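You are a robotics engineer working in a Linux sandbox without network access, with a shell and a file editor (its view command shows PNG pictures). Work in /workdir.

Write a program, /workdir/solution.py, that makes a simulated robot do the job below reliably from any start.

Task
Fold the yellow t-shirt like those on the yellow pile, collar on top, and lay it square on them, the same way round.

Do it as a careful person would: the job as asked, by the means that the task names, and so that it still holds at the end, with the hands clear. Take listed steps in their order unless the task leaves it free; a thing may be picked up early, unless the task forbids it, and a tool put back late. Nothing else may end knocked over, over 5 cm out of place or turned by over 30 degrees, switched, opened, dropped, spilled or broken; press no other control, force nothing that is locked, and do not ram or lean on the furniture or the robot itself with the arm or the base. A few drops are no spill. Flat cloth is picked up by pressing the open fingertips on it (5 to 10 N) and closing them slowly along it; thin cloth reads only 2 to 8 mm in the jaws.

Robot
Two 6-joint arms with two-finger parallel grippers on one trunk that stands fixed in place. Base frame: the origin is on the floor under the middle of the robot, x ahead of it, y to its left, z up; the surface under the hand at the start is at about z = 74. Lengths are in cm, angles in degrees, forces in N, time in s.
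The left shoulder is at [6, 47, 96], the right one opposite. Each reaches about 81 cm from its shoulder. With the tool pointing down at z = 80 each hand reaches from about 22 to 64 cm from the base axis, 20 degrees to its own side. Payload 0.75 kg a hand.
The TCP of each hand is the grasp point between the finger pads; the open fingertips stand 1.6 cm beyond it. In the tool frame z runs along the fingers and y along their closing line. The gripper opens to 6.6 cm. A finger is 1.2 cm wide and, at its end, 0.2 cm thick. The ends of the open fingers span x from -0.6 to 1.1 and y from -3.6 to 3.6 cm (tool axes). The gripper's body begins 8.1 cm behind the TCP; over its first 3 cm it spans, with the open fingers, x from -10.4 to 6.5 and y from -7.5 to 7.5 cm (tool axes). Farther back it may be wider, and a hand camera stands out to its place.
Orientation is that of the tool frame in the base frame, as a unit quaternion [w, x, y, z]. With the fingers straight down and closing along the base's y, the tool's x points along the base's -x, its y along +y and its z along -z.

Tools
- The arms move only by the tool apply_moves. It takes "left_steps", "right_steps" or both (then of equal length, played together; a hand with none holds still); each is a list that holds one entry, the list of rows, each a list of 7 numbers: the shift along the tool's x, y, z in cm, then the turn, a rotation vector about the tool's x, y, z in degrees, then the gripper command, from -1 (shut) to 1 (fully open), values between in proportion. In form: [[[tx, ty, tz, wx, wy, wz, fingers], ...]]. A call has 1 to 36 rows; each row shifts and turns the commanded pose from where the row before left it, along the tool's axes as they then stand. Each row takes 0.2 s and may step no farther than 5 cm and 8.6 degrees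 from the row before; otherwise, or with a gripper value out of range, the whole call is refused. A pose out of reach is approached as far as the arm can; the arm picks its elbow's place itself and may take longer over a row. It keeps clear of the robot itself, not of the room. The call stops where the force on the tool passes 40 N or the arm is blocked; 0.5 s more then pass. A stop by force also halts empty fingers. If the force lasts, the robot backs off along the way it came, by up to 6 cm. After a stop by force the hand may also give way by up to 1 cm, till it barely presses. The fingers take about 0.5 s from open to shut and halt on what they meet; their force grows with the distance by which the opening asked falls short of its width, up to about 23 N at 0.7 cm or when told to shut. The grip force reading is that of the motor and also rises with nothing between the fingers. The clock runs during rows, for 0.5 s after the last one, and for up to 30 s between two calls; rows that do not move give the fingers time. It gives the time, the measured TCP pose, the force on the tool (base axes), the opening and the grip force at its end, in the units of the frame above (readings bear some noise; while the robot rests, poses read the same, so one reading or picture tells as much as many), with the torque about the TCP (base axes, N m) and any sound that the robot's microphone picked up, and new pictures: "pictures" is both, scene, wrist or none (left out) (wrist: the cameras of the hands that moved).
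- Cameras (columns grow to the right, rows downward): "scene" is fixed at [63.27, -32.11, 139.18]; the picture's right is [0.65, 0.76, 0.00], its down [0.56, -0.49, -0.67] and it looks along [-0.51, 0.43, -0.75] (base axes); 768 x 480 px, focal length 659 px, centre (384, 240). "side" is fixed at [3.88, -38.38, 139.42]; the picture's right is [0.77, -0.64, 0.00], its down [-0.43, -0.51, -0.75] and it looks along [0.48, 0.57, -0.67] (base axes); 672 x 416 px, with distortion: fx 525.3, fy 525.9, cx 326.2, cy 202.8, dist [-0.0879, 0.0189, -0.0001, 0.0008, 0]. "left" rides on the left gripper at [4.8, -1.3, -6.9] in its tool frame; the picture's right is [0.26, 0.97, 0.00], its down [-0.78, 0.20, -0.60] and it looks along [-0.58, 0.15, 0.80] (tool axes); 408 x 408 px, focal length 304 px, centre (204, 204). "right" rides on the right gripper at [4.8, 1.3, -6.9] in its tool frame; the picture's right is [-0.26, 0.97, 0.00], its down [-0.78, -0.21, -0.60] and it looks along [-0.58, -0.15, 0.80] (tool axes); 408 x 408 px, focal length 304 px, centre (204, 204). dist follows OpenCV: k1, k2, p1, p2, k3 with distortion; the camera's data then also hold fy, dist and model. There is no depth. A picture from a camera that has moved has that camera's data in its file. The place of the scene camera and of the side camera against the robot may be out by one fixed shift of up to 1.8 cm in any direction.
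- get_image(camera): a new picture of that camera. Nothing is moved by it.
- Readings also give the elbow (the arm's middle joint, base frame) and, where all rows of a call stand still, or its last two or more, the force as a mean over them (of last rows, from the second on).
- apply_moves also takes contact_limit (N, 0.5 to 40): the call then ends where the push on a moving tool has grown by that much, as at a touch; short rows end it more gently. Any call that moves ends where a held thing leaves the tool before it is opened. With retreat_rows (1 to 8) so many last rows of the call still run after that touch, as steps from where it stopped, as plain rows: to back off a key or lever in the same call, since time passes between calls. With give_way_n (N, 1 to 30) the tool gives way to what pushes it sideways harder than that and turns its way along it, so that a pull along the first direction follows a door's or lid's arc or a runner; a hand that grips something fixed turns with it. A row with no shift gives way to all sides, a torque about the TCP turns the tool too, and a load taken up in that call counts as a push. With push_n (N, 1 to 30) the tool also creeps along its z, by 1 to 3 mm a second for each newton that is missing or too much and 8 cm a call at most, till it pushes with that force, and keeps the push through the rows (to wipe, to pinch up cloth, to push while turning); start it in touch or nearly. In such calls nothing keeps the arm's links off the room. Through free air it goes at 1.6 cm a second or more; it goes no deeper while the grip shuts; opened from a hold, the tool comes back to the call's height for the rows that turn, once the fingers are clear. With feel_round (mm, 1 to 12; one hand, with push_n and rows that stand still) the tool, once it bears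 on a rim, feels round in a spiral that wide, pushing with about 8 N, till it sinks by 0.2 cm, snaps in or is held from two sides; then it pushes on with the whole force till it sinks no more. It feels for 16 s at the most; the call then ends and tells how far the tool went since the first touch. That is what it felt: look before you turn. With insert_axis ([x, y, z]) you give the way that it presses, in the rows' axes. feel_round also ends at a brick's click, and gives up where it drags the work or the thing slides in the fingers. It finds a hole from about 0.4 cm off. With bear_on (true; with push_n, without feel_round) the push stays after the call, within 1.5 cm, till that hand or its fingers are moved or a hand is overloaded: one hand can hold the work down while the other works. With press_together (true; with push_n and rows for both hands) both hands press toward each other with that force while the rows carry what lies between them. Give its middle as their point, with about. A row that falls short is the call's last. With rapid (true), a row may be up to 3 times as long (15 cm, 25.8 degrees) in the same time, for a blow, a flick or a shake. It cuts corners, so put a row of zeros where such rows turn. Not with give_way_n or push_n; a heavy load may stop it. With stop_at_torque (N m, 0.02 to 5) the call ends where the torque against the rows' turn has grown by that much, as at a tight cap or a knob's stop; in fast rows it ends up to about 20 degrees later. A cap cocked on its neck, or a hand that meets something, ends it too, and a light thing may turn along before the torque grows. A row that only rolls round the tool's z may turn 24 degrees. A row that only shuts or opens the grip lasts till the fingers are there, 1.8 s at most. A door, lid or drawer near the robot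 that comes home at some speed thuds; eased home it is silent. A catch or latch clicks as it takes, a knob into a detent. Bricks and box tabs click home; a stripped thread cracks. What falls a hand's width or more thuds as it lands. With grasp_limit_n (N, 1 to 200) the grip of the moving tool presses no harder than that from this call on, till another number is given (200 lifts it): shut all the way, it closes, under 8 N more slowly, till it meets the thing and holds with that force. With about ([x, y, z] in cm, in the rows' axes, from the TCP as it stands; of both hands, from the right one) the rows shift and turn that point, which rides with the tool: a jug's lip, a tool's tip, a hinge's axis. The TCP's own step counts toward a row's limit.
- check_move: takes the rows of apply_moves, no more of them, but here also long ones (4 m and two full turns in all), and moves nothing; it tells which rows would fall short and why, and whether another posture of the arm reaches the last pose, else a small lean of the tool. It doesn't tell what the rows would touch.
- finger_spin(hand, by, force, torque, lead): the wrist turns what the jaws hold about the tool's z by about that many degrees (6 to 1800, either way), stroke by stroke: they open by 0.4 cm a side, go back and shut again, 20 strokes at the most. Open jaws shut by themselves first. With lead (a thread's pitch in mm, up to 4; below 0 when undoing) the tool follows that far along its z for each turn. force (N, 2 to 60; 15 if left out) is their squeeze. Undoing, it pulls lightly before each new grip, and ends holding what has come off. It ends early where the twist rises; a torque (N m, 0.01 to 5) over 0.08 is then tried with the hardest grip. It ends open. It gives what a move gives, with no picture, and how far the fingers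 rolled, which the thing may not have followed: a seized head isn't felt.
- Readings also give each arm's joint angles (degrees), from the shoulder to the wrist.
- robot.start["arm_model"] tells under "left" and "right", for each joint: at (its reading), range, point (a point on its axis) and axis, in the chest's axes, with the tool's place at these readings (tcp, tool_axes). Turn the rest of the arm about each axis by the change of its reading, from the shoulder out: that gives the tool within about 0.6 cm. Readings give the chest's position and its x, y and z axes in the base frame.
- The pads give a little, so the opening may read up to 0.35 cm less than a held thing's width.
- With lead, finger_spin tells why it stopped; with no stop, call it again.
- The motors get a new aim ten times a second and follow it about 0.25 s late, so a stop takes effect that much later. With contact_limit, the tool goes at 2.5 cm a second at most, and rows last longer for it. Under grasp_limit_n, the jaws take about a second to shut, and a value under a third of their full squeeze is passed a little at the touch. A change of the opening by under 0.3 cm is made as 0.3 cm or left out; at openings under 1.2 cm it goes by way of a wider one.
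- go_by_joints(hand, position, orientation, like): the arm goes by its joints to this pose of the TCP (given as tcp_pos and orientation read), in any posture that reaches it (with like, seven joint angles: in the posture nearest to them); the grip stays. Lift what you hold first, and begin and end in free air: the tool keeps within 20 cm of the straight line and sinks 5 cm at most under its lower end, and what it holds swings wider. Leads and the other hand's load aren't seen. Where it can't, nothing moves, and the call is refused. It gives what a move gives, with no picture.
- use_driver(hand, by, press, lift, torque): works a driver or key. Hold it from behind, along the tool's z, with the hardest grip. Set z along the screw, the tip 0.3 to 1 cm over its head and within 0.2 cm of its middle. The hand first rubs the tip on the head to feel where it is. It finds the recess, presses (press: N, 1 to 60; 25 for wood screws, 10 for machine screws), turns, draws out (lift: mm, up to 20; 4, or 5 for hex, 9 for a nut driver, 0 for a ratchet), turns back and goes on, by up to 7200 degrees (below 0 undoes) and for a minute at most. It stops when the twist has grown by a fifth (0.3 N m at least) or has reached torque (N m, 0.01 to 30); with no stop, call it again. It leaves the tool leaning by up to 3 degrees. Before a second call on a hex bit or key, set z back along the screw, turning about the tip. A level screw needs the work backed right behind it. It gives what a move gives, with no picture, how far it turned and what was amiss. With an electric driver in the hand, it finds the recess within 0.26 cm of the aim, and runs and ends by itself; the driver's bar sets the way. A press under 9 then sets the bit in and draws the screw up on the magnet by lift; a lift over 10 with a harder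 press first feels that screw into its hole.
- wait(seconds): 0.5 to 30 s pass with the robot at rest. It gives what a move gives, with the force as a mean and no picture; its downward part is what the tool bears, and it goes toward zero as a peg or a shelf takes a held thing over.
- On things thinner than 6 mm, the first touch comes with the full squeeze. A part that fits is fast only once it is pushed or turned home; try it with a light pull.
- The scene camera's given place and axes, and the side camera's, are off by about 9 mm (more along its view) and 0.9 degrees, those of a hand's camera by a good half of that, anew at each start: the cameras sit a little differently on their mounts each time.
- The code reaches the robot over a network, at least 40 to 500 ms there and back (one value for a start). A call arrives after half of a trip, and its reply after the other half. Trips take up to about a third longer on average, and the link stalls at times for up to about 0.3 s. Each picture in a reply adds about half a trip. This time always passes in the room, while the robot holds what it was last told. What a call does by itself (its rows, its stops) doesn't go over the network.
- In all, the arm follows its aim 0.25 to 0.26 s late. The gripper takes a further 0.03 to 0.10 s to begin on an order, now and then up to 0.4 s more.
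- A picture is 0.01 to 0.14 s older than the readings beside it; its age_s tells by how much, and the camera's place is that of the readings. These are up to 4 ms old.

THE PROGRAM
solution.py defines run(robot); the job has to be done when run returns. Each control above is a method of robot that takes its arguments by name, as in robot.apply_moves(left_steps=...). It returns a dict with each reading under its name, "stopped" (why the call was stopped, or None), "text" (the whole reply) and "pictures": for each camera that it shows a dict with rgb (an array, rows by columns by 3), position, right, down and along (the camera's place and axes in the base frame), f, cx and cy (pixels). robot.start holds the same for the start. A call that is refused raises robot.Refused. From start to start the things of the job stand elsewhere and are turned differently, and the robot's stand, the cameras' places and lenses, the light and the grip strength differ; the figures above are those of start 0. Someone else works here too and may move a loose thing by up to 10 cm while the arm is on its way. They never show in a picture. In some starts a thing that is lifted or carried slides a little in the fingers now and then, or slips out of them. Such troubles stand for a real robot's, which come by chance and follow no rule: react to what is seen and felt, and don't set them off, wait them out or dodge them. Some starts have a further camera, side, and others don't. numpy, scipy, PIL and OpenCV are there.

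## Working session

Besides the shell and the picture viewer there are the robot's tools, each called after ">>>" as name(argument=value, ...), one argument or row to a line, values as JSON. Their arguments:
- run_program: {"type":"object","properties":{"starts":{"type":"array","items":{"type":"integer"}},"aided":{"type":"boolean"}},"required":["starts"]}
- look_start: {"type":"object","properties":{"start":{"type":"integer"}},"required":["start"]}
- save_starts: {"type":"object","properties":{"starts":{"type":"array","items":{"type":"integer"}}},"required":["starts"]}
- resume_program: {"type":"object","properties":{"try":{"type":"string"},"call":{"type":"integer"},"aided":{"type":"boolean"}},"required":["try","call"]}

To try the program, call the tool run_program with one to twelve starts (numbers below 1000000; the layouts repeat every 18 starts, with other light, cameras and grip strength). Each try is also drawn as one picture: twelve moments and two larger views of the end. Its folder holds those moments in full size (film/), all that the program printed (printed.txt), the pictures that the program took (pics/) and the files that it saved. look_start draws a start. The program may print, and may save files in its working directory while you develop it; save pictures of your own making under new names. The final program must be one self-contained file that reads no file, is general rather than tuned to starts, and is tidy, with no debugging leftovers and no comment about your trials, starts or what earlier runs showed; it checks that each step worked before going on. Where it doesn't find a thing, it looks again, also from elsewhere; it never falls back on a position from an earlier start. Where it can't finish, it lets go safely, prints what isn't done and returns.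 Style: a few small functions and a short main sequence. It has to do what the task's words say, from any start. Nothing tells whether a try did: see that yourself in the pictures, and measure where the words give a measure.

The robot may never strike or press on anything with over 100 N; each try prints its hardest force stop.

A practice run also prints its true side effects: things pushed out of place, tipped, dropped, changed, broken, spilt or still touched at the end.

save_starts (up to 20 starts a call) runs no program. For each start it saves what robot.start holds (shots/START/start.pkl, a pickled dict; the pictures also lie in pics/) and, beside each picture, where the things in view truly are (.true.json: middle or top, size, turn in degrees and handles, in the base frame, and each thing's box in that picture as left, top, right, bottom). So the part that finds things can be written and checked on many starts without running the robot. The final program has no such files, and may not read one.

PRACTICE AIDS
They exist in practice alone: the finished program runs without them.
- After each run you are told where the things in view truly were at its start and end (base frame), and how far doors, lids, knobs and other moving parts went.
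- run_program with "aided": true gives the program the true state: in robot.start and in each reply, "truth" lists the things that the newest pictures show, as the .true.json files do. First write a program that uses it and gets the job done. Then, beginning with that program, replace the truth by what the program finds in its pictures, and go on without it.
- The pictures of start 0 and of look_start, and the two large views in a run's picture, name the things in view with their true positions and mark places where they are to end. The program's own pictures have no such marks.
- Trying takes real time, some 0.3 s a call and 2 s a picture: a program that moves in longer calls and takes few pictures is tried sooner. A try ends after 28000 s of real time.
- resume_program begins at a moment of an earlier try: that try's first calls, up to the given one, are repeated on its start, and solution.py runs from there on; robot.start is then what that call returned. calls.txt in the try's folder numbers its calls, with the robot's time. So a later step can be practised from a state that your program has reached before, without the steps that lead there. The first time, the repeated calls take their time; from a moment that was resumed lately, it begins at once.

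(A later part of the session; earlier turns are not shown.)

```bash
cd /workdir; cat dev/main.py
```

```text
"""Fold the yellow t-shirt and lay it on the yellow pile.

Points and directions on the table are complex numbers, x + iy. A hand's pose is an array:
fingertip x, y, z, then yaw, tilt (along the closing line), lean (across it) and grip command.
"""
import re
from contextlib import contextmanager, suppress

import cv2
import numpy as np
from scipy.ndimage import map_coordinates
from scipy.optimize import least_squares
from scipy.spatial.transform import Rotation as Rot
from scipy.stats import theilslopes

HANDS = ("left", "right")
SIDE = {"left": 1, "right": -1}
SHOULDER = {"left": 6 + 47j, "right": 6 - 47j}
X, Y, Z, YAW, TILT, LEAN, GRIP = range(7)
DOWN = Rot.from_euler("y", 180, degrees=True)
TIP, WRIST = 1.6, 21.6  # the fingertip beyond the TCP and the wrist behind the fingertip
SHOULDER_Z, LINK, REACH = 96, 30.3, 58.5  # the wrist keeps within REACH of the shoulder
TABLE = 74.0
PILE_TOP, PILE_LENGTH, PILE_WIDTH = 78.2, 22.9, 18.9
LOOK = {"left": (28, 24, 115, -92, 11, -8, 1), "right": (28, -24, 115, 92, -11, -8, 1),
        "pile": (29, -44, 116, 92, -11, -14, 1)}
CELL = 0.25
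GRID = np.arange(10, 92, CELL)[None, :] + 1j * np.arange(-78, 46, CELL)[:, None]


class Trouble(Exception):
    """A step did not work."""


def tries(failure, count=3):
    """A few goes at a step, which is to leave the loop once it has worked."""
    yield from range(count)
    raise Trouble(failure)


def unit(degrees):
    return np.exp(1j * np.radians(degrees))


def angle(direction):
    return np.angle(direction, deg=True)


# ---------------------------------------------------------------- moving

def pose(at, z, yaw, tilt=0, lean=0, grip=1):
    return np.array([at.real, at.imag, z, yaw, tilt, lean, grip], float)


def change(p, by=0j, **values):
    q = p + [by.real, by.imag, 0, 0, 0, 0, 0]
    for name, value in values.items():
        q[("x", "y", "z", "yaw", "tilt", "lean", "grip").index(name)] = value
    return q


def rotation(p):
    return Rot.from_euler("ZXY", [p[YAW], p[TILT], -p[LEAN]], degrees=True) * DOWN


def posed(tip, turn, like):
    """The pose with this fingertip and rotation; its grip and its whole turns of yaw are those of another."""
    yaw, tilt, lean = (turn * DOWN.inv()).as_euler("ZXY", degrees=True)
    return np.array([*tip, like[YAW] + (yaw - like[YAW] + 180) % 360 - 180, tilt, -lean, like[GRIP]])


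def behind(p, distance):
    return p[:3] - rotation(p).apply([0, 0, distance])


def wrist(hand, p):
    """The wrist's place, from the shoulder."""
    return behind(p, WRIST) - [SHOULDER[hand].real, SHOULDER[hand].imag, SHOULDER_Z]


def stretch(hand, p):
    """How far the arm has to reach for a pose; a low wrist, which strains the shoulder, counts as farther."""
    place = wrist(hand, p)
    return np.linalg.norm(place) + max(0, -place[Z] - 1) * 0.5


def wrist_axes(hand, p):
    """The axes of the arm's last three joints."""
    place, tool = wrist(hand, p), rotation(p).apply([0, 0, 1])
    below = np.cross(place, np.cross(place, [0, 0, 1]))
    forearm = place / 2 + below / np.linalg.norm(below) * np.sqrt(max(0, LINK ** 2 - place @ place / 4))
    axes = np.array([forearm, np.cross(forearm, tool), tool])
    return axes / np.linalg.norm(axes, axis=1, keepdims=True)


def within_reach(hand, p):
    """The pose, leaning by no more than the arm needs to get there."""
    leans = [p[LEAN] + extra for extra in sorted(range(-50, 51, 2), key=abs)]
    options = [change(p, lean=lean) for lean in leans if abs(lean) <= 44]
    return min(options, key=lambda q: max(stretch(hand, q), REACH))


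def eased(hand, p):
    """The pose, with the wrist drawn toward the shoulder if the arm is too short for it."""
    way = unit(angle(wrist(hand, p) @ [1, 1j, 0]) - p[YAW])
    slant = np.array([0, 0, 0, 0, way.imag, way.real, 0])
    while REACH + 0.8 < stretch(hand, p) > stretch(hand, p + slant):
        p = p + slant
    return p


def in_rows(starts, ways, step, grip_step):
    """The hands' ways in equally many rows, none of them too long."""
    path = {hand: [starts[hand]] for hand in ways}
    for goals in zip(*ways.values()):
        gaps = [goal - path[hand][-1] for hand, goal in zip(ways, goals)]
        count = max(max(np.linalg.norm(g[:3]) / step, np.linalg.norm(g[3:6]) / 6.5, abs(g[GRIP]) / grip_step, 1)
                    for g in gaps)
        for hand, goal in zip(ways, goals):
            path[hand] += list(np.linspace(path[hand][-1], goal, int(np.ceil(count - 1e-6)) + 1)[1:])
    return {hand: poses[1:] for hand, poses in path.items()}


def row(p, q):
    """The robot's row from one pose to the next."""
    back = rotation(p).inv()
    return [*back.apply(behind(q, TIP) - behind(p, TIP)).tolist(),
            *(back * rotation(q)).as_rotvec(degrees=True).tolist(), float(np.clip(q[GRIP], -1, 1))]


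def easy_yaw(hand, yaw):
    """Of the two yaws with this closing line, the one that is easier on the wrist."""
    easy = -55 * SIDE[hand]
    return easy + (yaw - easy + 90) % 180 - 90


class Arms:
    """Moves the hands through poses and keeps track of where they are commanded to be."""

    def __init__(self, robot):
        self.robot, self.reply = robot, robot.start
        self.aim = {hand: self.reading(hand, pose(0j, 0, 0)) for hand in HANDS}
        self.wrist_offsets = {hand: np.zeros(3) for hand in HANDS}
        self.holding = {}

    def reading(self, hand, like):
        turn = Rot.from_quat(np.roll(self.reply[hand + "_orientation"], -1))
        return posed(self.reply[hand + "_tcp_pos"] + turn.apply([0, 0, TIP]), turn, like)

    def width(self, hand):
        return self.reply[hand + "_grip_width"]

    def trued(self, hand, p):
        """The pose to ask for so that the hand truly stands as wanted, though its wrist joints read wrong."""
        error = Rot.from_rotvec(self.wrist_offsets[hand] @ wrist_axes(hand, p), degrees=True)
        return posed(p[:3], error.inv() * rotation(p), p)

    def go(self, ways, step=4.0, grip_step=0.7, hold=0, **options):
        """Take each hand through its list of poses, all in step, and hold for some rows."""
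        path = in_rows(self.aim, ways, step, grip_step)
        if "push_n" not in options:
            path = {hand: [eased(hand, p) for p in poses] for hand, poses in path.items()}
        path = {hand: poses + poses[-1:] * hold for hand, poses in path.items()}
        for _ in tries("an arm cannot follow its way", 8):
            path = in_rows(self.aim, path, step, grip_step)
            done = self.send({hand: poses[:36] for hand, poses in path.items()}, options)
            path = {hand: poses[done:] for hand, poses in path.items()}
            if not any(path.values()):
                return

    def send(self, path, options):
        """One call of the robot. Gives the number of rows that are done with."""
        steps = {hand + "_steps": [[row(p, q) for p, q in zip([self.aim[hand]] + poses, poses)]]
                 for hand, poses in path.items()}
        try:
            self.reply = self.robot.apply_moves(**steps, **options)
        except self.robot.Refused as refusal:
            raise Trouble(refusal) from None
        short = re.search(r"hand out of reach.*?row (\d+).*?short by ([\d.]+) cm", self.reply["text"])
        for hand, poses in path.items():
            astray = self.reply["stopped"] or short or "push_n" in options
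            last = poses[min(int(short[1]), len(poses)) - 1] if short else poses[-1]
            self.aim[hand] = self.reading(hand, last) if astray else last
        if self.reply["stopped"] or short and float(short[2]) > 2:
            raise Trouble(self.reply["stopped"] or "a pose is out of reach")
        return int(short[1]) if short else 36

    def follow(self, ways, **options):
        self.go({hand: [self.trued(hand, p) for p in way] for hand, way in ways.items()}, **options)

    def rise(self, hands=HANDS, z=88):
        self.go({hand: [change(self.aim[hand], z=max(z, self.aim[hand][Z]))] for hand in hands})

    def hover(self, spots):
        """Come down from above to just over the spots."""
        self.follow({hand: [change(p, z=p[Z] + 12), change(p, z=p[Z] + 4)] for hand, p in spots.items()})
        self.follow({hand: [change(p, z=p[Z] + 0.6)] for hand, p in spots.items()}, step=1.2, hold=1)

    def shut_on(self, hands, press):
        """Press down and shut the fingers. Cloth that shifts between them ends a call early."""
        self.go({hand: [self.aim[hand]] for hand in hands}, hold=5, push_n=press)
        for _ in range(4):
            with suppress(Trouble):
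                return self.go({hand: [self.aim[hand]] * 2 + [change(self.aim[hand], grip=-1)] for hand in hands},
                               grip_step=0.2, hold=1, push_n=press)
            for hand in hands:
                self.aim[hand][GRIP] = self.width(hand) / 3.3 - 1.1

    def pinch(self, spots, least, press=7):
        """Press the open fingertips on the cloth and close them along it, till each hand holds enough layers."""
        self.hover(spots)
        self.holding = spots
        self.shut_on(spots, press)
        for tilt in (0, 3, -3):
            again = {hand: change(p, z=p[Z] + 1.5, tilt=p[TILT] + tilt, grip=min(1, p[GRIP] + 0.3))
                     for hand, p in spots.items() if not least <= self.width(hand) < 1.5}
            if not again:
                return
            self.go({hand: [change(self.aim[hand], z=self.aim[hand][Z] + 0.4)] for hand in again})
            self.follow({hand: [change(p, z=p[Z] - 0.5), p, change(p, z=p[Z] - 0.9)] for hand, p in again.items()}, hold=1)
            self.shut_on(again, press + 3)
        if min(map(self.width, spots)) < 0.1:
            raise Trouble("a hand gets no hold of the cloth")

    def release(self, ways):
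        self.follow(ways, step=2.5)
        self.holding = {}

    def let_go(self):
        """Put down what the hands hold where they took it up, and take them clear."""
        with suppress(Trouble):
            if self.holding:
                self.follow({hand: [change(p, z=p[Z] + 1.5, grip=-1)] for hand, p in self.holding.items()}, step=2)
        self.holding = {}
        with suppress(Trouble):
            self.go({hand: [change(self.aim[hand], grip=max(0, self.aim[hand][GRIP]))] for hand in HANDS})
        with suppress(Trouble):
            self.rise()

    @contextmanager
    def guard(self):
        """If a move goes wrong, let go, so that the step can look at what came of it."""
        try:
            yield
        except Trouble as trouble:
            print("A move was cut short:", trouble)
            self.let_go()


# ---------------------------------------------------------------- seeing


def grow(mask, cells):
    return cv2.dilate(mask.astype(np.uint8), cv2.getStructuringElement(cv2.MORPH_ELLIPSE, (2 * cells + 1,) * 2)) > 0


def sample(image, at):
    return map_coordinates(image, [at.imag, at.real], float, order=1, mode="nearest")


def distance_field(mask):
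    """Distance to the mask's edge in cells, below zero inside."""
    inside = mask.astype(np.uint8)
    field = cv2.distanceTransform(1 - inside, cv2.DIST_L2, 5) - cv2.distanceTransform(inside, cv2.DIST_L2, 5)
    return cv2.GaussianBlur(field - 0.5 * np.sign(field), (0, 0), 1)


def on_grid(image, at):
    return sample(image, (at - GRID[0, 0]) / CELL)


def contours(mask, least):
    found = cv2.findContours(mask.astype(np.uint8), cv2.RETR_EXTERNAL, cv2.CHAIN_APPROX_NONE)[0]
    return [c for c in found if cv2.contourArea(c) > least]


def filled(shape, outlines):
    return cv2.drawContours(np.zeros(shape, np.uint8), outlines, -1, 1, -1) > 0


class View:
    """One picture of a hand's camera: where it shows yellow cloth, and where the fingers hide the table."""

    def __init__(self, picture, error):
        self.picture, self.error = picture, error
        self.centre = picture["cx"] + 1j * picture["cy"] - (0.5 + 0.5j)
        self.rgb = cv2.GaussianBlur(picture["rgb"].astype(np.float32), (0, 0), 0.8)
        r, g, b = self.rgb.transpose(2, 0, 1)
        tone = (np.minimum(r, g) - b) / (np.minimum(r, g) + 6) * (g > 0.55 * r) * (g < 1.15 * r)
        level, light = (np.median(a[tone > 0.5]) if (tone > 0.5).any() else 1 for a in (tone, r))
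        self.hue = g / (r + 6)
        yellow = (tone > 0.6 * level) & (r > 0.2 * light)
        dark = (self.rgb.max(2) < 0.42 * light) & ~yellow
        labels = cv2.connectedComponents(cv2.morphologyEx(dark.astype(np.uint8), cv2.MORPH_OPEN, np.ones((5, 5))))[1]
        self.hidden = grow(np.isin(labels, np.r_[labels[:, 0], labels[:, -1], labels[-1]]) & (labels > 0), 4)
        self.hidden |= np.pad(np.zeros(np.subtract(r.shape, 6), bool), 3, constant_values=True)
        self.blobs = contours(~grow(~grow(yellow, 2), 2), 500)
        self.yellow = filled(r.shape, self.blobs)

    def camera(self):
        axes = [self.picture[name] for name in ("right", "down", "along")]
        return self.picture["position"] + self.error[:3], Rot.from_rotvec(self.error[3:], degrees=True).apply(axes)

    def pixel(self, at, z):
        place, axes = self.camera()
        q = (np.stack([at.real, at.imag, np.full(at.shape, z)], -1) - place) @ axes.T
        return self.centre + self.picture["f"] * (q[..., 0] + 1j * q[..., 1]) / np.maximum(q[..., 2], 1)

    def point(self, pixel, z):
        place, axes = self.camera()
        q = (pixel - self.centre) / self.picture["f"]
        ray = np.c_[q.real, q.imag, np.ones(len(q))] @ axes
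        return (place + ray * ((z - place[2]) / np.minimum(ray[:, 2:], -0.05)))[:, :2] @ [1, 1j]


def swung(error, degrees):
    """A camera's errors of place and direction, once its arm has swung about the shoulder."""
    return Rot.from_euler("z", degrees, degrees=True).apply(error.reshape(2, 3)).ravel()


def calibrate(views, z=TABLE + 0.3):
    """Correct the cameras until they agree on the outline of the flat shirt. Gives what is left, in pixels."""
    if not all(view.blobs for view in views):
        return np.inf
    blobs = [max(view.blobs, key=cv2.contourArea) for view in views]
    fields = [distance_field(filled(view.yellow.shape, [blob])) for view, blob in zip(views, blobs)]
    edges = []
    for view, blob, field in zip(views, blobs, fields):
        edge = blob[::2, 0] @ [1, 1j]
        edge = edge[sample(view.hidden, edge) == 0]
        normal = sample(np.gradient(field, axis=1), edge) + 1j * sample(np.gradient(field, axis=0), edge)
        edges.append(edge - normal * sample(field, edge))
    pairs = [(a, b) for a in range(len(views)) for b in range(len(views)) if a != b]

    def across(errors, images):
        for view, error in zip(views, errors.reshape(-1, 6)):
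            view.error = error
        return np.concatenate([sample(images[b], views[b].pixel(views[a].point(edges[a], z), z)) for a, b in pairs])

    def misfit(errors, seen, soft):
        gaps = across(errors, fields)[seen] / soft
        return np.r_[0.5 * gaps / np.hypot(1, gaps / 3), errors / np.tile([0.5, 0.5, 0.5, 3, 3, 3], len(views))]
< truncated lines 344-615 >
..., angle(along * SIDE[hand]), lean=LEANS[side], grip=0)

    def ways(points):
        def crest(hand, inward, height, tilt, grip=-1):
            return change(spots[hand], -inward * outward - 0.5 * SIDE[hand] * along, z=TABLE + height,
                          tilt=-side * SIDE[hand] * tilt, grip=grip)
        return {hand: [crest(hand, *point) for point in points] for hand in HANDS}

    arms.pinch(spots, 0.24)
    arms.follow(ways(FOLD), step=2.2, hold=1)
    arms.release(ways([(-1.5, 1.4, 14, -0.3), (-3, 4.3, 9, -0.3), (-1.5, 12, 0, 0)]))


class Crest:
    """Both hands on the strip near its two edges, on a line across it."""

    def __init__(self, arms, width, splay=0):
        self.arms, self.half, self.splay = arms, width / 2 - INSET, splay

    def poses(self, frame, forward, z, tilt=0, grip=-1):
        leans = dict(zip(HANDS, HALF_LEANS))
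        return {hand: within_reach(hand, pose(frame.world(forward + 1j * SIDE[hand] * self.half), z,
                                              angle(frame.direction) - (90 - self.splay) * SIDE[hand], -SIDE[hand] * tilt,
                                              leans[hand], grip)) for hand in HANDS}

    def ways(self, frame, floor, points):
        poses = [self.poses(frame, forward, floor + z, *rest) for forward, z, *rest in points]
        return {hand: [both[hand] for both in poses] for hand in HANDS}

    def take(self, frame, opening):
        self.arms.pinch(self.poses(frame, 0, TABLE + 1, 0, opening), LEAST, HALF_PRESS)
        self.half += TENSION

    def follow(self, frame, floor, points, **options):
        self.arms.follow(self.ways(frame, floor, points), **options)

    def release(self, frame, floor, forward, z, tilt, away):
        self.arms.release(self.ways(frame, floor, [(forward, z + 0.1, tilt, -0.2), (forward + away, z + 3, tilt, -0.2),
                                                   (forward + away, 12, tilt, -0.2)]))


def shove(arms, strip):
    """Slide the strip lengthwise away from the robot. Its drag draws the hands together, so they spread."""
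    crest, start = Crest(arms, strip.width - 2.3, SPLAY), strip.across(SHOVE_U)
    shift = NECK_X - SHOVE_U - start.origin
    shift = shift.real + 1j * np.clip(shift.imag, -2, 2)
    turn = np.clip(-angle(start.direction), -6, 6)
    poses = []
    for t in np.linspace(0, 1, 7):
        poses.append(crest.poses(Frame(start.origin + shift * t, start.direction * unit(turn * t)), 0, SHOVE_Z, 0, 1))
        crest.half += SPREAD * (0.4 if t < 0.1 else 0.12)
    slide(arms, {hand: [both[hand] for both in poses] for hand in HANDS}, SHOVE_Z)


def tuck(arms, strip):
    """Lift the strip near its hem till the hem hangs free, and lay it down with the hem beneath."""
    line, crest = strip.across(strip.length - TUCK), Crest(arms, strip.width)
    crest.take(line, TUCK_OPENING)
    t, e = TUCK, TUCK_END
    crest.follow(line, TABLE, [(1, 4, -10), (t + 1 + e, t + 2.5, -32)], step=2, hold=1)
    crest.follow(line, TABLE, [(t + e, t, -32), (5 + e, 0.6 * t, -25), (1.5 + e, 3.2, -15), (e, 1.8, -5)], step=2, hold=1)
    crest.release(line, TABLE, e, 1.8, -5, -0.7)


def drag_onto(arms, strip, way, pile):
    """Take the strip by its middle, roll that over the tucked end and draw it across the pile, collar trailing."""
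    line, crest = strip.across(MIDDLE), Crest(arms, strip.width, SPLAY)
    pile = Frame(pile.world(1j * BIAS), pile.direction)
    crest.take(line, DRAG_OPENING)
    crest.follow(line, TABLE, [(way * (unit(a).real - 1), 1.5 + way * unit(a).imag, -15) for a in (12, 35, 60)], step=1.6, **SNAP)
    end = END + max(0, 22 - min(p[X] for p in crest.poses(pile, END, PILE_TOP).values()))
    crest.follow(pile, PILE_TOP, [(12, max(DRAG_H, way - 3), -15), (5, DRAG_H, -10), (end + 0.7 * (DRAG_H - 2.4), DRAG_H, 0)], step=1.6, **SNAP)
    crest.follow(pile, PILE_TOP, [(end, 2.4, 12)], step=1.4, hold=1, **SNAP)
    crest.release(pile, PILE_TOP, end, 2.4, 12, 0)


# ---------------------------------------------------------------- sliding the pile

class Push:
    """A push of the pile by one of its sides, along the arc from one frame to another. The frames may be arrays."""

    def __init__(self, start, end):
        self.start, self.end = start, end
        self.turn = angle(end.direction / start.direction)
        chord = (end.origin - start.origin) / start.direction / unit(self.turn / 2) + 1e-6
        self.side = unit(90 * np.round(angle(chord) / 90))
        self.chord = chord / self.side
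        self.depth = np.where(abs(self.side.imag) > 0.5, PILE_WIDTH, PILE_LENGTH) / 2
        self.room = (PILE_WIDTH + PILE_LENGTH) / 2 - self.depth - 5.5
        self.offset = -(self.depth * self.chord.imag + 120 * np.radians(self.turn)) / np.maximum(self.chord.real, 4)

    def at(self, t):
        """The pile's frame, the fingertips' place and their heading after a share of the push."""
        arc = self.chord * t * np.sinc(self.turn * t / 360) / np.sinc(self.turn / 360) * unit(self.turn * t / 2)
        pile = Frame(self.start.world(arc * self.side), self.start.direction * unit(self.turn * t))
        tips = pile.world(self.side * (1j * np.clip(self.offset, -self.room, self.room) - self.depth - 0.5))
        return pile, tips, pile.direction * self.side

    def strain(self, hand):
        """How far the push takes a hand too near the robot or too far from its shoulder."""
        strain = 0
        for t in (0, 0.5, 1):
            _, tips, heading = self.at(t)
            outward = tips - 2 * heading * (t == 0) - SHOULDER[hand]
            radial = (outward / heading).real / abs(outward)
            faults = (2 * (18.5 + 2 * heading.real - outward.real), (abs(outward) - 57 - 3 * radial) / 2,
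                      radial * (radial > 0) * (33 - abs(outward)) / 4, outward.imag * SIDE[hand] - 18)
            strain = strain + sum(np.maximum(0, fault) ** 2 for fault in faults)
        return strain

    def cost(self, intrusion):
        """How awkward and how unsure the push is. The collar end is soft, and best not pushed on."""
        cost = (3 + (self.chord.real / 27) ** 4 + (self.chord.imag / 1.2) ** 2 + (self.offset / self.room) ** 4
                + (self.turn / 40) ** 4 + 10 * (self.side.real < -0.5) + np.minimum(*map(self.strain, HANDS)))
        for pile in (self.at(0.4)[0], self.at(0.7)[0], self.end):
            cost = cost + np.maximum(0, 30.5 - pile.origin.real) ** 2 + np.maximum(0, intrusion(pile)) ** 2
        return cost

    def way(self, hand, lean):
        """The hand's poses. An arm that stretches out sags, so it is asked to rise as it does."""
        t = np.r_[0, np.linspace(0, 1, int(abs(self.chord) / 1.5) + 2)]
        _, tips, heading = self.at(t)
        tips[0] -= 2 * heading[0]
        outward = tips - SHOULDER[hand]
        radial = max(0, np.mean((outward / heading).real / abs(outward)))
        yaw, lean = angle(heading[0]) + self.turn * t, lean + 4 * radial
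        yaw -= 360 * np.round((yaw - angle(outward)).mean() / 360)
        if abs(yaw - angle(outward)).max() > 160:
            yaw, lean = yaw - 180 * np.sign((yaw - angle(outward)).mean()), -lean
        rise = SAG * radial ** 2 * np.minimum(1, abs(tips - tips[0]) / 4)
        return [within_reach(hand, pose(at, TABLE + 0.6 + z, a, lean=lean)) for at, z, a in zip(tips, rise, yaw)]


def plan_push(pile, goal, slack, intrusion):
    """The first of up to four pushes that bring the pile most surely to the goal, give or take a slight turn."""
    sides, lengths, bends = (a.ravel() for a in np.meshgrid(unit(90 * np.arange(4)), np.arange(3, 32, 2.5),
                                                            np.linspace(-2.4, 2.4, 9)))
    turns = np.clip(lengths * bends, -45, 45)
    arcs = sides * lengths * unit(turns / 2)
    misses = np.linspace(-slack, slack, 5)
    via, to_go = Frame(np.full(5, goal.origin), goal.direction * unit(misses)), (misses / 8) ** 2
    x, y, azimuth = (a.ravel() for a in np.meshgrid(np.arange(32, 60, 4.5), np.arange(-55, -9, 4.5), np.arange(-40, 41, 10)))
    stages = (Frame(via[:, None].world(arcs).ravel(), (via.direction[:, None] * unit(turns)).ravel()),
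              Frame(x + 1j * y, unit(azimuth)), Frame(pile.world(arcs), pile.direction * unit(turns)))

    def totals(start):
        push = Push(start, via)
        unsure = ((push.chord.real / 18) ** 2 + (push.turn / (12 + slack)) ** 2) * (via.origin == goal.origin)
        return push.cost(intrusion) + unsure + to_go

    for stage in stages:
        least = totals(stage[:, None]).min(1)
        best = least.argsort()[:400]
        via = Frame(np.r_[via.origin, stage.origin[best]], np.r_[via.direction, stage.direction[best]])
        to_go = np.r_[to_go, least[best]]
    return Push(pile, via[totals(pile).argmin()])


def push_pile(arms, push, lean):
    """Come down beside the pile and push it with the fingertips riding lightly on the table."""
    hand = min(reversed(HANDS), key=push.strain)
    way = push.way(hand, lean)
    arms.hover({hand: way[0]})
    arms.go({hand: [arms.aim[hand]]}, hold=3, push_n=RIDE)
    sunk = arms.aim[hand][Z] - way[0][Z]
    arms.follow({hand: [change(p, z=p[Z] + sunk) for p in way[1:]]}, step=PUSH_STEP, hold=1, push_n=RIDE)
    arms.go({hand: [change(arms.aim[hand], -2 * push.at(1)[2], z=max(TABLE + 2, arms.aim[hand][Z]))]})


class Pile:
    """The pile of folded shirts: where it stood, and where it was seen last."""

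    def __init__(self, arms, eyes):
        self.arms, self.eyes, self.top = arms, eyes, PILE_TOP
        self.home = self.frame = eyes.first_pile()

    def look(self, guess=None, grips=(1,)):
        self.frame, self.views = self.eyes.pile(guess or self.frame, self.top, grips)

    def slide(self, goal, slack, lean, arrived, intrusion=lambda pile: -1):
        """Push the pile and look at it, till it has arrived. It is kept from going beyond its own place."""
        for count in tries("the pile does not get to its place", 9):
            if arrived(self.frame, count):
                return
            push = plan_push(self.frame, goal, slack,
                             lambda pile: np.maximum(intrusion(pile), (self.home.origin.imag - 2 - pile.origin.imag) / 2))
            guess = push.at(0.5)[0]
            with self.arms.guard():
                push_pile(self.arms, push, lean)
                guess = push.end
            self.look(guess)

    def cloth(self):
        """The yellow cells on and beside the pile, in its frame."""
        found = shapes(self.views, [TABLE + 0.6])
        return self.frame.local(np.concatenate([s.cells for s in found if abs(s.middle - self.frame.origin) < 45]))


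# ---------------------------------------------------------------- the steps

def turn_crosswise(arms, eyes, pattern):
    """Turn the shirt's collar to the left, so that each hand reaches one end of the side folds."""
    shirt = pattern.frame
    y = shirt.world(pattern.length / 2).imag
    goal = Frame(45.3 + 1j * (y + np.clip(1 - y, -4.5, 4.5) + pattern.length / 2), -1j)
    for _ in tries("the shirt does not turn crosswise"):
        with arms.guard():
            turn_cloth(arms, shirt, goal, SPOTS, SLIDE_Z)
        shirt = pattern.locate(eyes.cloth())
        if shirt.near(goal, 5, 10):
            return shirt


def fold_sides(arms, eyes, pattern, shirt):
    for side, breadth in ((-1, pattern.half_span + 13), (1, PILE_WIDTH + 4.5)):
        for _ in tries("a side does not fold under"):
            with arms.guard():
                fold_side(arms, pattern, shirt, side)
            shape = eyes.cloth()
            folded = shape.breadth(shirt.direction) < breadth
            if folded and side > 0:
                return Strip(shape.cells, shirt.direction)
            shirt = pattern.locate_by_half(shape, shirt)
            if folded:
                break


def turn_collar_away(arms, eyes, strip):
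    goal = Frame(TURNED_X + 0j, unit(177))
    for _ in tries("the folded shirt does not turn"):
        with arms.guard():
            turn_cloth(arms, strip.frame, goal, STRIP_SPOTS, STRIP_Z)
        strip = Strip(eyes.cloth((-1, 1)).cells, -1 - 1j)
        if strip.frame.near(goal, 7, 15):
            return strip


def make_room(arms, eyes, strip):
    for _ in tries("the folded shirt does not slide out"):
        with arms.guard():
            shove(arms, strip)
        strip = Strip(eyes.cloth((-1, 1)).cells, part=(15, 42))
        if strip.frame.origin.real > NECK_X - 3.5:
            return strip


def tuck_hem(arms, eyes, strip):
    length = strip.length
    for _ in tries("the hem does not tuck under"):
        with arms.guard():
            tuck(arms, strip)
        strip = Strip(eyes.cloth((-1, 1)).cells, part=(4, 26))
        if strip.length < length - TUCK / 2:
            return strip


def fetch_pile(pile, strip):
    """Slide the pile in between the robot and the shirt."""
    dock = Frame(DOCK_X + 1j * strip.frame.world(strip.length + 10).imag, (-strip.frame.direction) ** 0.5)

    def intrusion(frame):
        edge = [frame.local(strip.frame.world(strip.length - u + 0.5j * v * strip.width))
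                for u, v in ((0, -1), (0, 0), (0, 1), (7, 1), (14, 1), (21, 1))]
        overlaps = [np.minimum(PILE_LENGTH / 2 + 2.5 - abs(p.real), PILE_WIDTH / 2 + 5 - abs(p.imag)) for p in edge]
        return np.max([*overlaps, dock.local(frame.origin).imag - 1], 0)

    def arrived(frame, count):
        return frame.near(dock, 4 + 0.2 * count, 12 + count) and dock.local(frame.origin).imag > -2

    pile.slide(dock, 4, LEAN_OUT, arrived, intrusion)


def lay_on_pile(arms, pile, way):
    pile.look(grips=(-1, 1))
    for _ in tries("the shirt does not get onto the pile"):
        cells = pile.cloth()
        cells = cells[cells.real > PILE_LENGTH / 2 + 3.5]
        if len(cells) == 0 or cells.real.max() < PILE_LENGTH / 2 + MIDDLE + 3:
            raise Trouble("the shirt lies only partly on the pile")
        with arms.guard():
            drag_onto(arms, Strip(pile.frame.world(cells), part=(4, 26)), way, pile.frame)
        pile.top = PILE_TOP + 1
        pile.look(grips=(-1, 1))
        if np.percentile(pile.cloth().real, 99) < PILE_LENGTH / 2 + 6:
            return


def put_pile_back(pile):
    pile.slide(pile.home, 14, BACK_LEAN, lambda frame, count: frame.near(pile.home, 2.4 + 0.15 * count, 17 + count))


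def run(robot):
    arms = Arms(robot)
    eyes = Eyes(arms)
    try:
        pattern = eyes.first_look()
        shirt = turn_crosswise(arms, eyes, pattern)
        strip = fold_sides(arms, eyes, pattern, shirt)
        strip = turn_collar_away(arms, eyes, strip)
        strip = make_room(arms, eyes, strip)
        strip = tuck_hem(arms, eyes, strip)
        pile = Pile(arms, eyes)
        try:
            fetch_pile(pile, strip)
            lay_on_pile(arms, pile, strip.length - MIDDLE)
        finally:
            put_pile_back(pile)
    except Trouble as trouble:
        arms.let_go()
        print("Not done:", trouble)
```

```bash
cd /workdir; cat dev/dbg.py; cat dev/var.py; cat dev/mk.sh; cat dev/ed.py; cat dev/pick.py; cat dev/score.py; ls runs | tail -5
```

```text
# ================= DEBUG LAYER
import sys, pickle, traceback
np.set_printoptions(precision=1, suppress=True, linewidth=200)
KEYS={(63.3, -32.1, 139.2): 0, (65.6, -29.2, 135.3): 1, (60.6, -45.7, 122.9): 2, (59.2, 38.2, 129.1): 3, (1.4, -37.3, 138.0): 4, (1.8, 29.3, 142.8): 5, (70.2, 1.2, 140.8): 6, (3.6, 32.7, 144.5): 7, (65.9, 41.5, 122.8): 8, (-10.4, 39.6, 125.4): 9, (3.0, -36.6, 133.7): 10, (66.1, 36.2, 124.5): 11, (65.2, 22.4, 140.3): 12, (27.5, 48.4, 132.5): 13, (-4.5, 45.8, 125.4): 14, (66.5, -8.4, 142.6): 15, (55.2, 42.6, 131.5): 16, (68.5, 11.3, 139.8): 17, (7.2, -40.0, 140.8): 18, (1.4, 34.6, 140.4): 19, (-2.0, 33.8, 134.9): 20, (-12.8, -45.1, 123.6): 21, (71.1, 4.4, 144.5): 22, (34.7, 52.7, 132.5): 23, (6.4, 35.1, 143.0): 24, (-6.3, 36.5, 130.1): 25, (66.8, 16.1, 140.6): 26, (64.0, -15.5, 143.1): 27, (61.7, -20.4, 140.5): 28, (62.0, -32.9, 143.4): 29, (38.0, -46.5, 129.4): 30, (-2.4, 50.6, 121.9): 31, (65.7, 30.2, 134.2): 32, (-10.6, 43.7, 123.8): 33, (2.5, -30.4, 141.9): 34, (-1.4, -30.6,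 140.5): 35}
PILES={0:(37.2,-45.5,-57),1:(42.4,-41.2,-121),2:(34.1,-44,-75),3:(44.6,-45.1,-113),4:(57.6,-51.8,-117),5:(38.7,-43.3,-117),6:(50.4,-37.5,-76),7:(46,-45,-71),8:(39.8,-42.4,-120),9:(44.9,-42.2,-114),10:(37.8,-45.2,-109),11:(58.3,-47.7,-89),12:(41.6,-41.2,-82),13:(35.8,-37.7,-58),14:(37.1,-38.7,-88),15:(51.7,-41.6,-113),16:(39,-47.8,-103),17:(36.3,-45,-118)}
def log(*a):
    with open('log.txt','a') as f: print(*a,file=f)
def joints(h,p):
    M=rotation(p).as_matrix(); w=p[:3]-21.6*M[:,2]-[6,47*SIDE[h],96]; d=np.linalg.norm(w); L1,L2=30.58,30.0
    az=np.arctan2(w[1],w[0]); e=np.array([np.cos(az),np.sin(az),0]); s=np.array([-e[1],e[0],0])
    el=np.arcsin(w[2]/d)+np.arccos(np.clip((L1*L1+d*d-L2*L2)/(2*L1*d),-1,1))
    f=w-L1*(np.cos(el)*e+[0,0,np.sin(el)]); f/=np.linalg.norm(f)
    a,b,c=Rot.from_matrix(np.stack([np.cross(s,f),s,f],1).T@M).as_euler('ZYZ',degrees=True)
    return np.array([-SIDE[h]*np.degrees(az),78.7-np.degrees(el),d,-SIDE[h]*a,b,-SIDE[h]*c,w[0]+6])
class D: n=0; sheet=[]; truth=[]; views=None; calls=0
def caller():
    return '/'.join([f.name for f in traceback.extract_stack() if f.name not in('run','send','go','_send','caller','_run','<module>','follow','views_','main','<lambda>','search','_push','_hover','_pile','_cloth','look','_fitted') and 'solution' in f.filename][-3:])
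def _send(s,path,options,old=Arms.send):
    tag=caller(); err=''; D.calls+=1
    for h,ps in path.items():
        J=np.array([joints(h,p) for p in [s.aim[h]]+ps])
        if J[:,2].max()>59.8 or abs(J[:,5]).max()>168 or J[:,4].max()>122 or abs(np.diff(J[:,[3,5]],axis=0)).max()>25 or J[:,1].max()>69 or J[:,6].min()<21.5: log('LIMIT',tag,h,J.min(0),J.max(0))
    want={h:ps[-1] for h,ps in path.items()}
    try: return old(s,path,options)
    except Trouble as e: err=str(e)[:170]; raise
    finally:
        D.truth=s.reply.get('truth') or D.truth
        sh=re.search(r'\w+ hand out of reach.*',s.reply['text']); err+=sh[0][:200] if sh else ''
        for h in path: log(f"{D.calls:3d} {tag} t={s.reply['time_s']:.0f} {h[0]}",want[h],'off',(s.reading(h,want[h])-want[h])[:6],'F',np.array(s.reply[h+'_contact_force']),'w',s.width(h),err and 'ERR '+err)
        if options.get('pictures')=='both': log('SNAP',D.calls,[(t['neck'],t['own_corners']) if 'neck' in t else (t['centre'][:2],t['yaw']) for t in s.reply.get('truth',[]) if 'shirt' in t['name']])
        if tag.endswith('shut_on') and want[h][GRIP]<-.9: log('PINCH',{h[0]:s.width(h) for h in path})
Arms.send=_send
def top(views,z=74.5,x=(14,86),y=(-64,34),k=5):
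    G=np.arange(x[1],x[0],-1/k)[:,None]+1j*np.arange(y[1],y[0],-1/k)[None,:]; out=np.zeros(G.shape+(3,)); W=np.zeros(G.shape)+1e-9
    for v in views:
        p=v.pixel(G,z); c=v.camera()[0]; w=(sample(v.hidden,p)==0)/(abs(G-c[0]-1j*c[1])**2+50**2)**4*1e14
        im=v.picture['rgb'].astype('f'); im=im*190/np.median(im[...,0][v.yellow]) if v.yellow.any() else im
        out+=cv2.remap(im,p.real.astype('f'),p.imag.astype('f'),cv2.INTER_CUBIC)*w[...,None]; W+=w
    im=np.clip(out/W[...,None],0,255).astype(np.uint8)
    for a in range(20,90,10):
        for b in range(-60,40,10): cv2.circle(im,(int((y[1]-b)*k),int((x[1]-a)*k)),1,(0,0,255),-1)
    return im
def views_(s,*a,old=Eyes.views,**k):
    V=old(s,*a,**k); D.views=V; D.n+=1
    cv2.imwrite(f'L{D.n:02d}.png',top(V,74.5 if 'pile' not in caller()[-5:] or 'first_look' in caller() else 78.7)[:,:,::-1])
    t=[(t['centre'],t['yaw']) if 'yaw' in t else ('neck',t['neck'],'own',t['own_corners'],'cor',t['corners'],'top',t['top_z'],t['lies_open']) for t in D.truth if 'shirt' in t['name']]
    log(f'LOOK {D.n} call {D.calls}',caller(),t); return V
Eyes.views=views_
def _match(views,guess,top,sweep=45,old=match_pile):
    F,sc=old(views,guess,top,sweep); log('PILE',f'{sc:.2f} {F.origin:.1f} {angle(F.direction):.1f}'); return F,sc
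match_pile=_match
def _calib(views,old=calibrate):
    r=old(views); log('CALIB',round(r,2),*[v.error for v in views]); return r
calibrate=_calib
def profile(shape,F):
    L=F.local(shape.cells); us=np.arange(3,43,5.5); s=[L.imag[abs(L.real-u)<.5] for u in us]
    log('PROF',f'{F.origin:.1f} {angle(F.direction):.1f} u {L.real.min():.1f} {L.real.max():.1f}','lo',np.array([a.min() if len(a) else 0 for a in s]),'hi',np.array([a.max() if len(a) else 0 for a in s]))
def wrap(name,fn):
    old=globals()[name]; globals()[name]=lambda *a,**k: fn(old,*a,**k)
def _fitted(s,points,outside,keep=lambda local:slice(None),old=Frame.fitted):
    F=old(s,points,outside,keep); log('FIT',caller(),f'{F.origin:.1f} {angle(F.direction):.1f} misfit {F.misfit:.2f} from {s.origin:.1f} {angle(s.direction):.1f}'); return F
Frame.fitted=_fitted
def _cloth(s,grips=(1,),old=Eyes.cloth):
    S=old(s,grips); v=np.ptp(S.cells.imag)>np.ptp(S.cells.real)-8; F=Frame(S.middle,-1j if v else -1); L=F.local(S.cells)
    profile(S,Frame(F.world(L.real.min()+1.5),F.direction)); log('BREADTH',round(S.breadth(F.direction),1)); return S
Eyes.cloth=_cloth
def _strip(s,*a,old=Strip.__init__,**k):
    old(s,*a,**k); log('STRIP',f'{s.frame.origin:.1f} {angle(-s.frame.direction):.1f} L {s.length:.1f} w {s.width:.1f}')
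Strip.__init__=_strip
def _push(old,arms,p,lean):
    log('PUSH',min(reversed(HANDS),key=p.strain)[0],f'{p.start.origin:.1f} {angle(p.start.direction):.0f} > {p.end.origin:.1f} {angle(p.end.direction):.0f} chord {p.chord:.1f} off {p.offset:.1f} cost {p.cost(lambda p:0):.1f}'); old(arms,p,lean)
wrap('push_pile',_push)
_print=print
def print(*a,**k):
    _print(*a,**k)
    if 'file' not in k: log('PRINT',*a)
def _hover(s,spots,old=Arms.hover):
    if 'turn' in caller(): log('TURN',{h[0]:p for h,p in spots.items()})
    old(s,spots)
Arms.hover=_hover
_run=run
def run(robot):
    k=KEYS.get(tuple(robot.start['pictures']['scene']['position'].round(1)),-1)
    v=VARIANTS.get(k,{}); globals().update(v); log('VARIANT',k,v)
    try: _run(robot)
    except Exception: log('CRASH',traceback.format_exc()[-600:])
SNAP=dict(pictures='both')
VARIANTS={0:dict(BACK_LEAN=12,LEAN_OUT=12),1:dict(),2:dict(PULL=0.6,SHOVE_Z=74.6,SPREAD=.7),3:dict(BACK_LEAN=12,LEAN_OUT=9,TUCK=9,HALF_PRESS=7),4:dict(PULL=0.6),5:dict(BACK_LEAN=15,LEAN_OUT=15,SPREAD=1.5),
 6:dict(BACK_LEAN=6,DRAG_OPENING=0.3),7:dict(TUCK_OPENING=0,HALF={-1:7.3,1:10.1}),9:dict(BACK_LEAN=12,LEAN_OUT=12,TUCK=10,TUCK_END=0),11:dict(SHOVE_Z=74.0,SPREAD=1.5),
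 13:dict(INSET=1.0,TENSION=0.6,BACK_LEAN=15,LEAN_OUT=15),16:dict(INSET=1.8,TENSION=0.8,DRAG_OPENING=0.3,BACK_LEAN=12)}
cd /workdir; cat dev/main.py dev/dbg.py dev/var.py > solution.py
"helpers for editing dev/main.py: each change is written at once"
P='/workdir/dev/main.py'
def rep(a,b,p=P):
    s=open(p).read()
    if s.count(a)!=1: print('FAILED',s.count(a),a[:70]); return
    open(p,'w').write(s.replace(a,b))
def span(a,b,new,p=P):
    s=open(p).read(); i=s.index('\n'+a)+1; j=s.index('\n'+b,i)+1 if b else len(s)
    open(p,'w').write(s[:i]+new+s[j:])
# pick.py run starts tag[,tag] [width]: ortho looks chosen by stage. tags: spin f1 f2 turn shove tuck dock laid end
import sys,glob,re,cv2,os,numpy as np
run,starts,tags=sys.argv[1],sys.argv[2].split(','),sys.argv[3].split(','); W=int(sys.argv[4]) if len(sys.argv)>4 else 1900
if os.path.exists('/tmp/a.png'): os.remove('/tmp/a.png')
BOX=dict(spin=(18,73,-26,28),f1=(28,74,-24,28),f2=(30,58,-24,27),turn=(22,74,-14,14),shove=(32,85,-13,13),tuck=(40,85,-13,13),dock=(30,84,-13,13),laid=(16,48,-16,16))
ims=[]
for s in starts:
    d=f'/workdir/runs/{run}_start{s}'; L=open(d+'/log.txt').read().split('\n')
    looks=[(int(m[1]),m[2]) for m in (re.match(r'LOOK (\d+) call \d+ (\S+)',l) for l in L) if m]
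    for t in tags:
        key,i=dict(spin=('crosswise',-1),f1=('fold_sides',0),f2=('fold_sides',-1),turn=('collar_away',-1),shove=('make_room',-1),tuck=('tuck_hem',-1),dock=('lay_on',0),laid=('lay_on',-1),end=('',-1))[t]
        try: n=[k for k,c in looks if key in c][i]
        except IndexError: continue
        im=cv2.imread(f'{d}/L{n:02d}.png')
        if t=='end':
            p=complex(re.findall(r'PILE [\d.]+ ([\d.]+[+-][\d.]+j)',' '.join(L))[-1]); b=(p.real-17,p.real+17,p.imag-17,p.imag+17)
        else: b=BOX[t]
        o=cv2.warpAffine(im,np.array([[1,0,-(34-b[3])*5],[0,1,-(86-b[1])*5]],float),(int((b[3]-b[2])*5),int((b[1]-b[0])*5)))
        if t in('laid','end'): o=cv2.resize(o,None,fx=1.45,fy=1.45,interpolation=cv2.INTER_CUBIC)
        if t=='f2': o=np.ascontiguousarray(np.rot90(o,-1))
        cv2.putText(o,f'{s} {t}',(2,12),0,.45,(0,0,200),1); ims.append(o)
H=max(i.shape[0] for i in ims); rows=[[]]
for i in ims:
    if sum(j.shape[1] for j in rows[-1])+i.shape[1]>W: rows.append([])
    rows[-1].append(np.pad(i,((0,H-i.shape[0]),(0,0),(0,0))))
rows=[np.hstack(r) for r in rows]; w=max(r.shape[1] for r in rows)
cv2.imwrite('/tmp/a.png',np.vstack([np.pad(r,((0,0),(0,w-r.shape[1]),(0,0))) for r in rows]))
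# score.py run starts : packet in the frame of the top pile shirt when laid (L) and at the end (E)
import sys,re,numpy as np
for s in sys.argv[2].split(','):
    L=open(f'/workdir/runs/{sys.argv[1]}_start{s}/log.txt').read().split('\n'); rows=[]; after=False; pin=[]; T=None
    for l in L:
        if l.startswith('PINCH'): pin.append('/'.join(re.findall(r'[\d.]+',l)))
        if 'drag_onto' in l: after=True
        if l.startswith('LOOK') and after:
            n=T=None
            for e in eval(l[l.index('['):]):
                if e[0]=='neck': n=e
                elif e[0][2]>76: T=(complex(*e[0][:2]),e[1]+90)
            if n and T:
                f=lambda p:(complex(*p[:2])-T[0])/np.exp(1j*np.radians(T[1]))
                c=sorted((f(p) for p in n[5]),key=np.angle)
                rows.append((f'neck {f(n[1]):.1f} cor '+' '.join(f'{q:.1f}' for q in c)+f' hem {f(n[3][0]):.0f} {f(n[3][1]):.0f} top {n[7]} {n[8]} @{T[0].imag:.0f}').replace('j',''))
    print(s,' '.join(pin) if len(sys.argv)>3 else '',rows[-1] if rows else '')
021_start4
021_start5
021_start6
021_start7
021_start9
```

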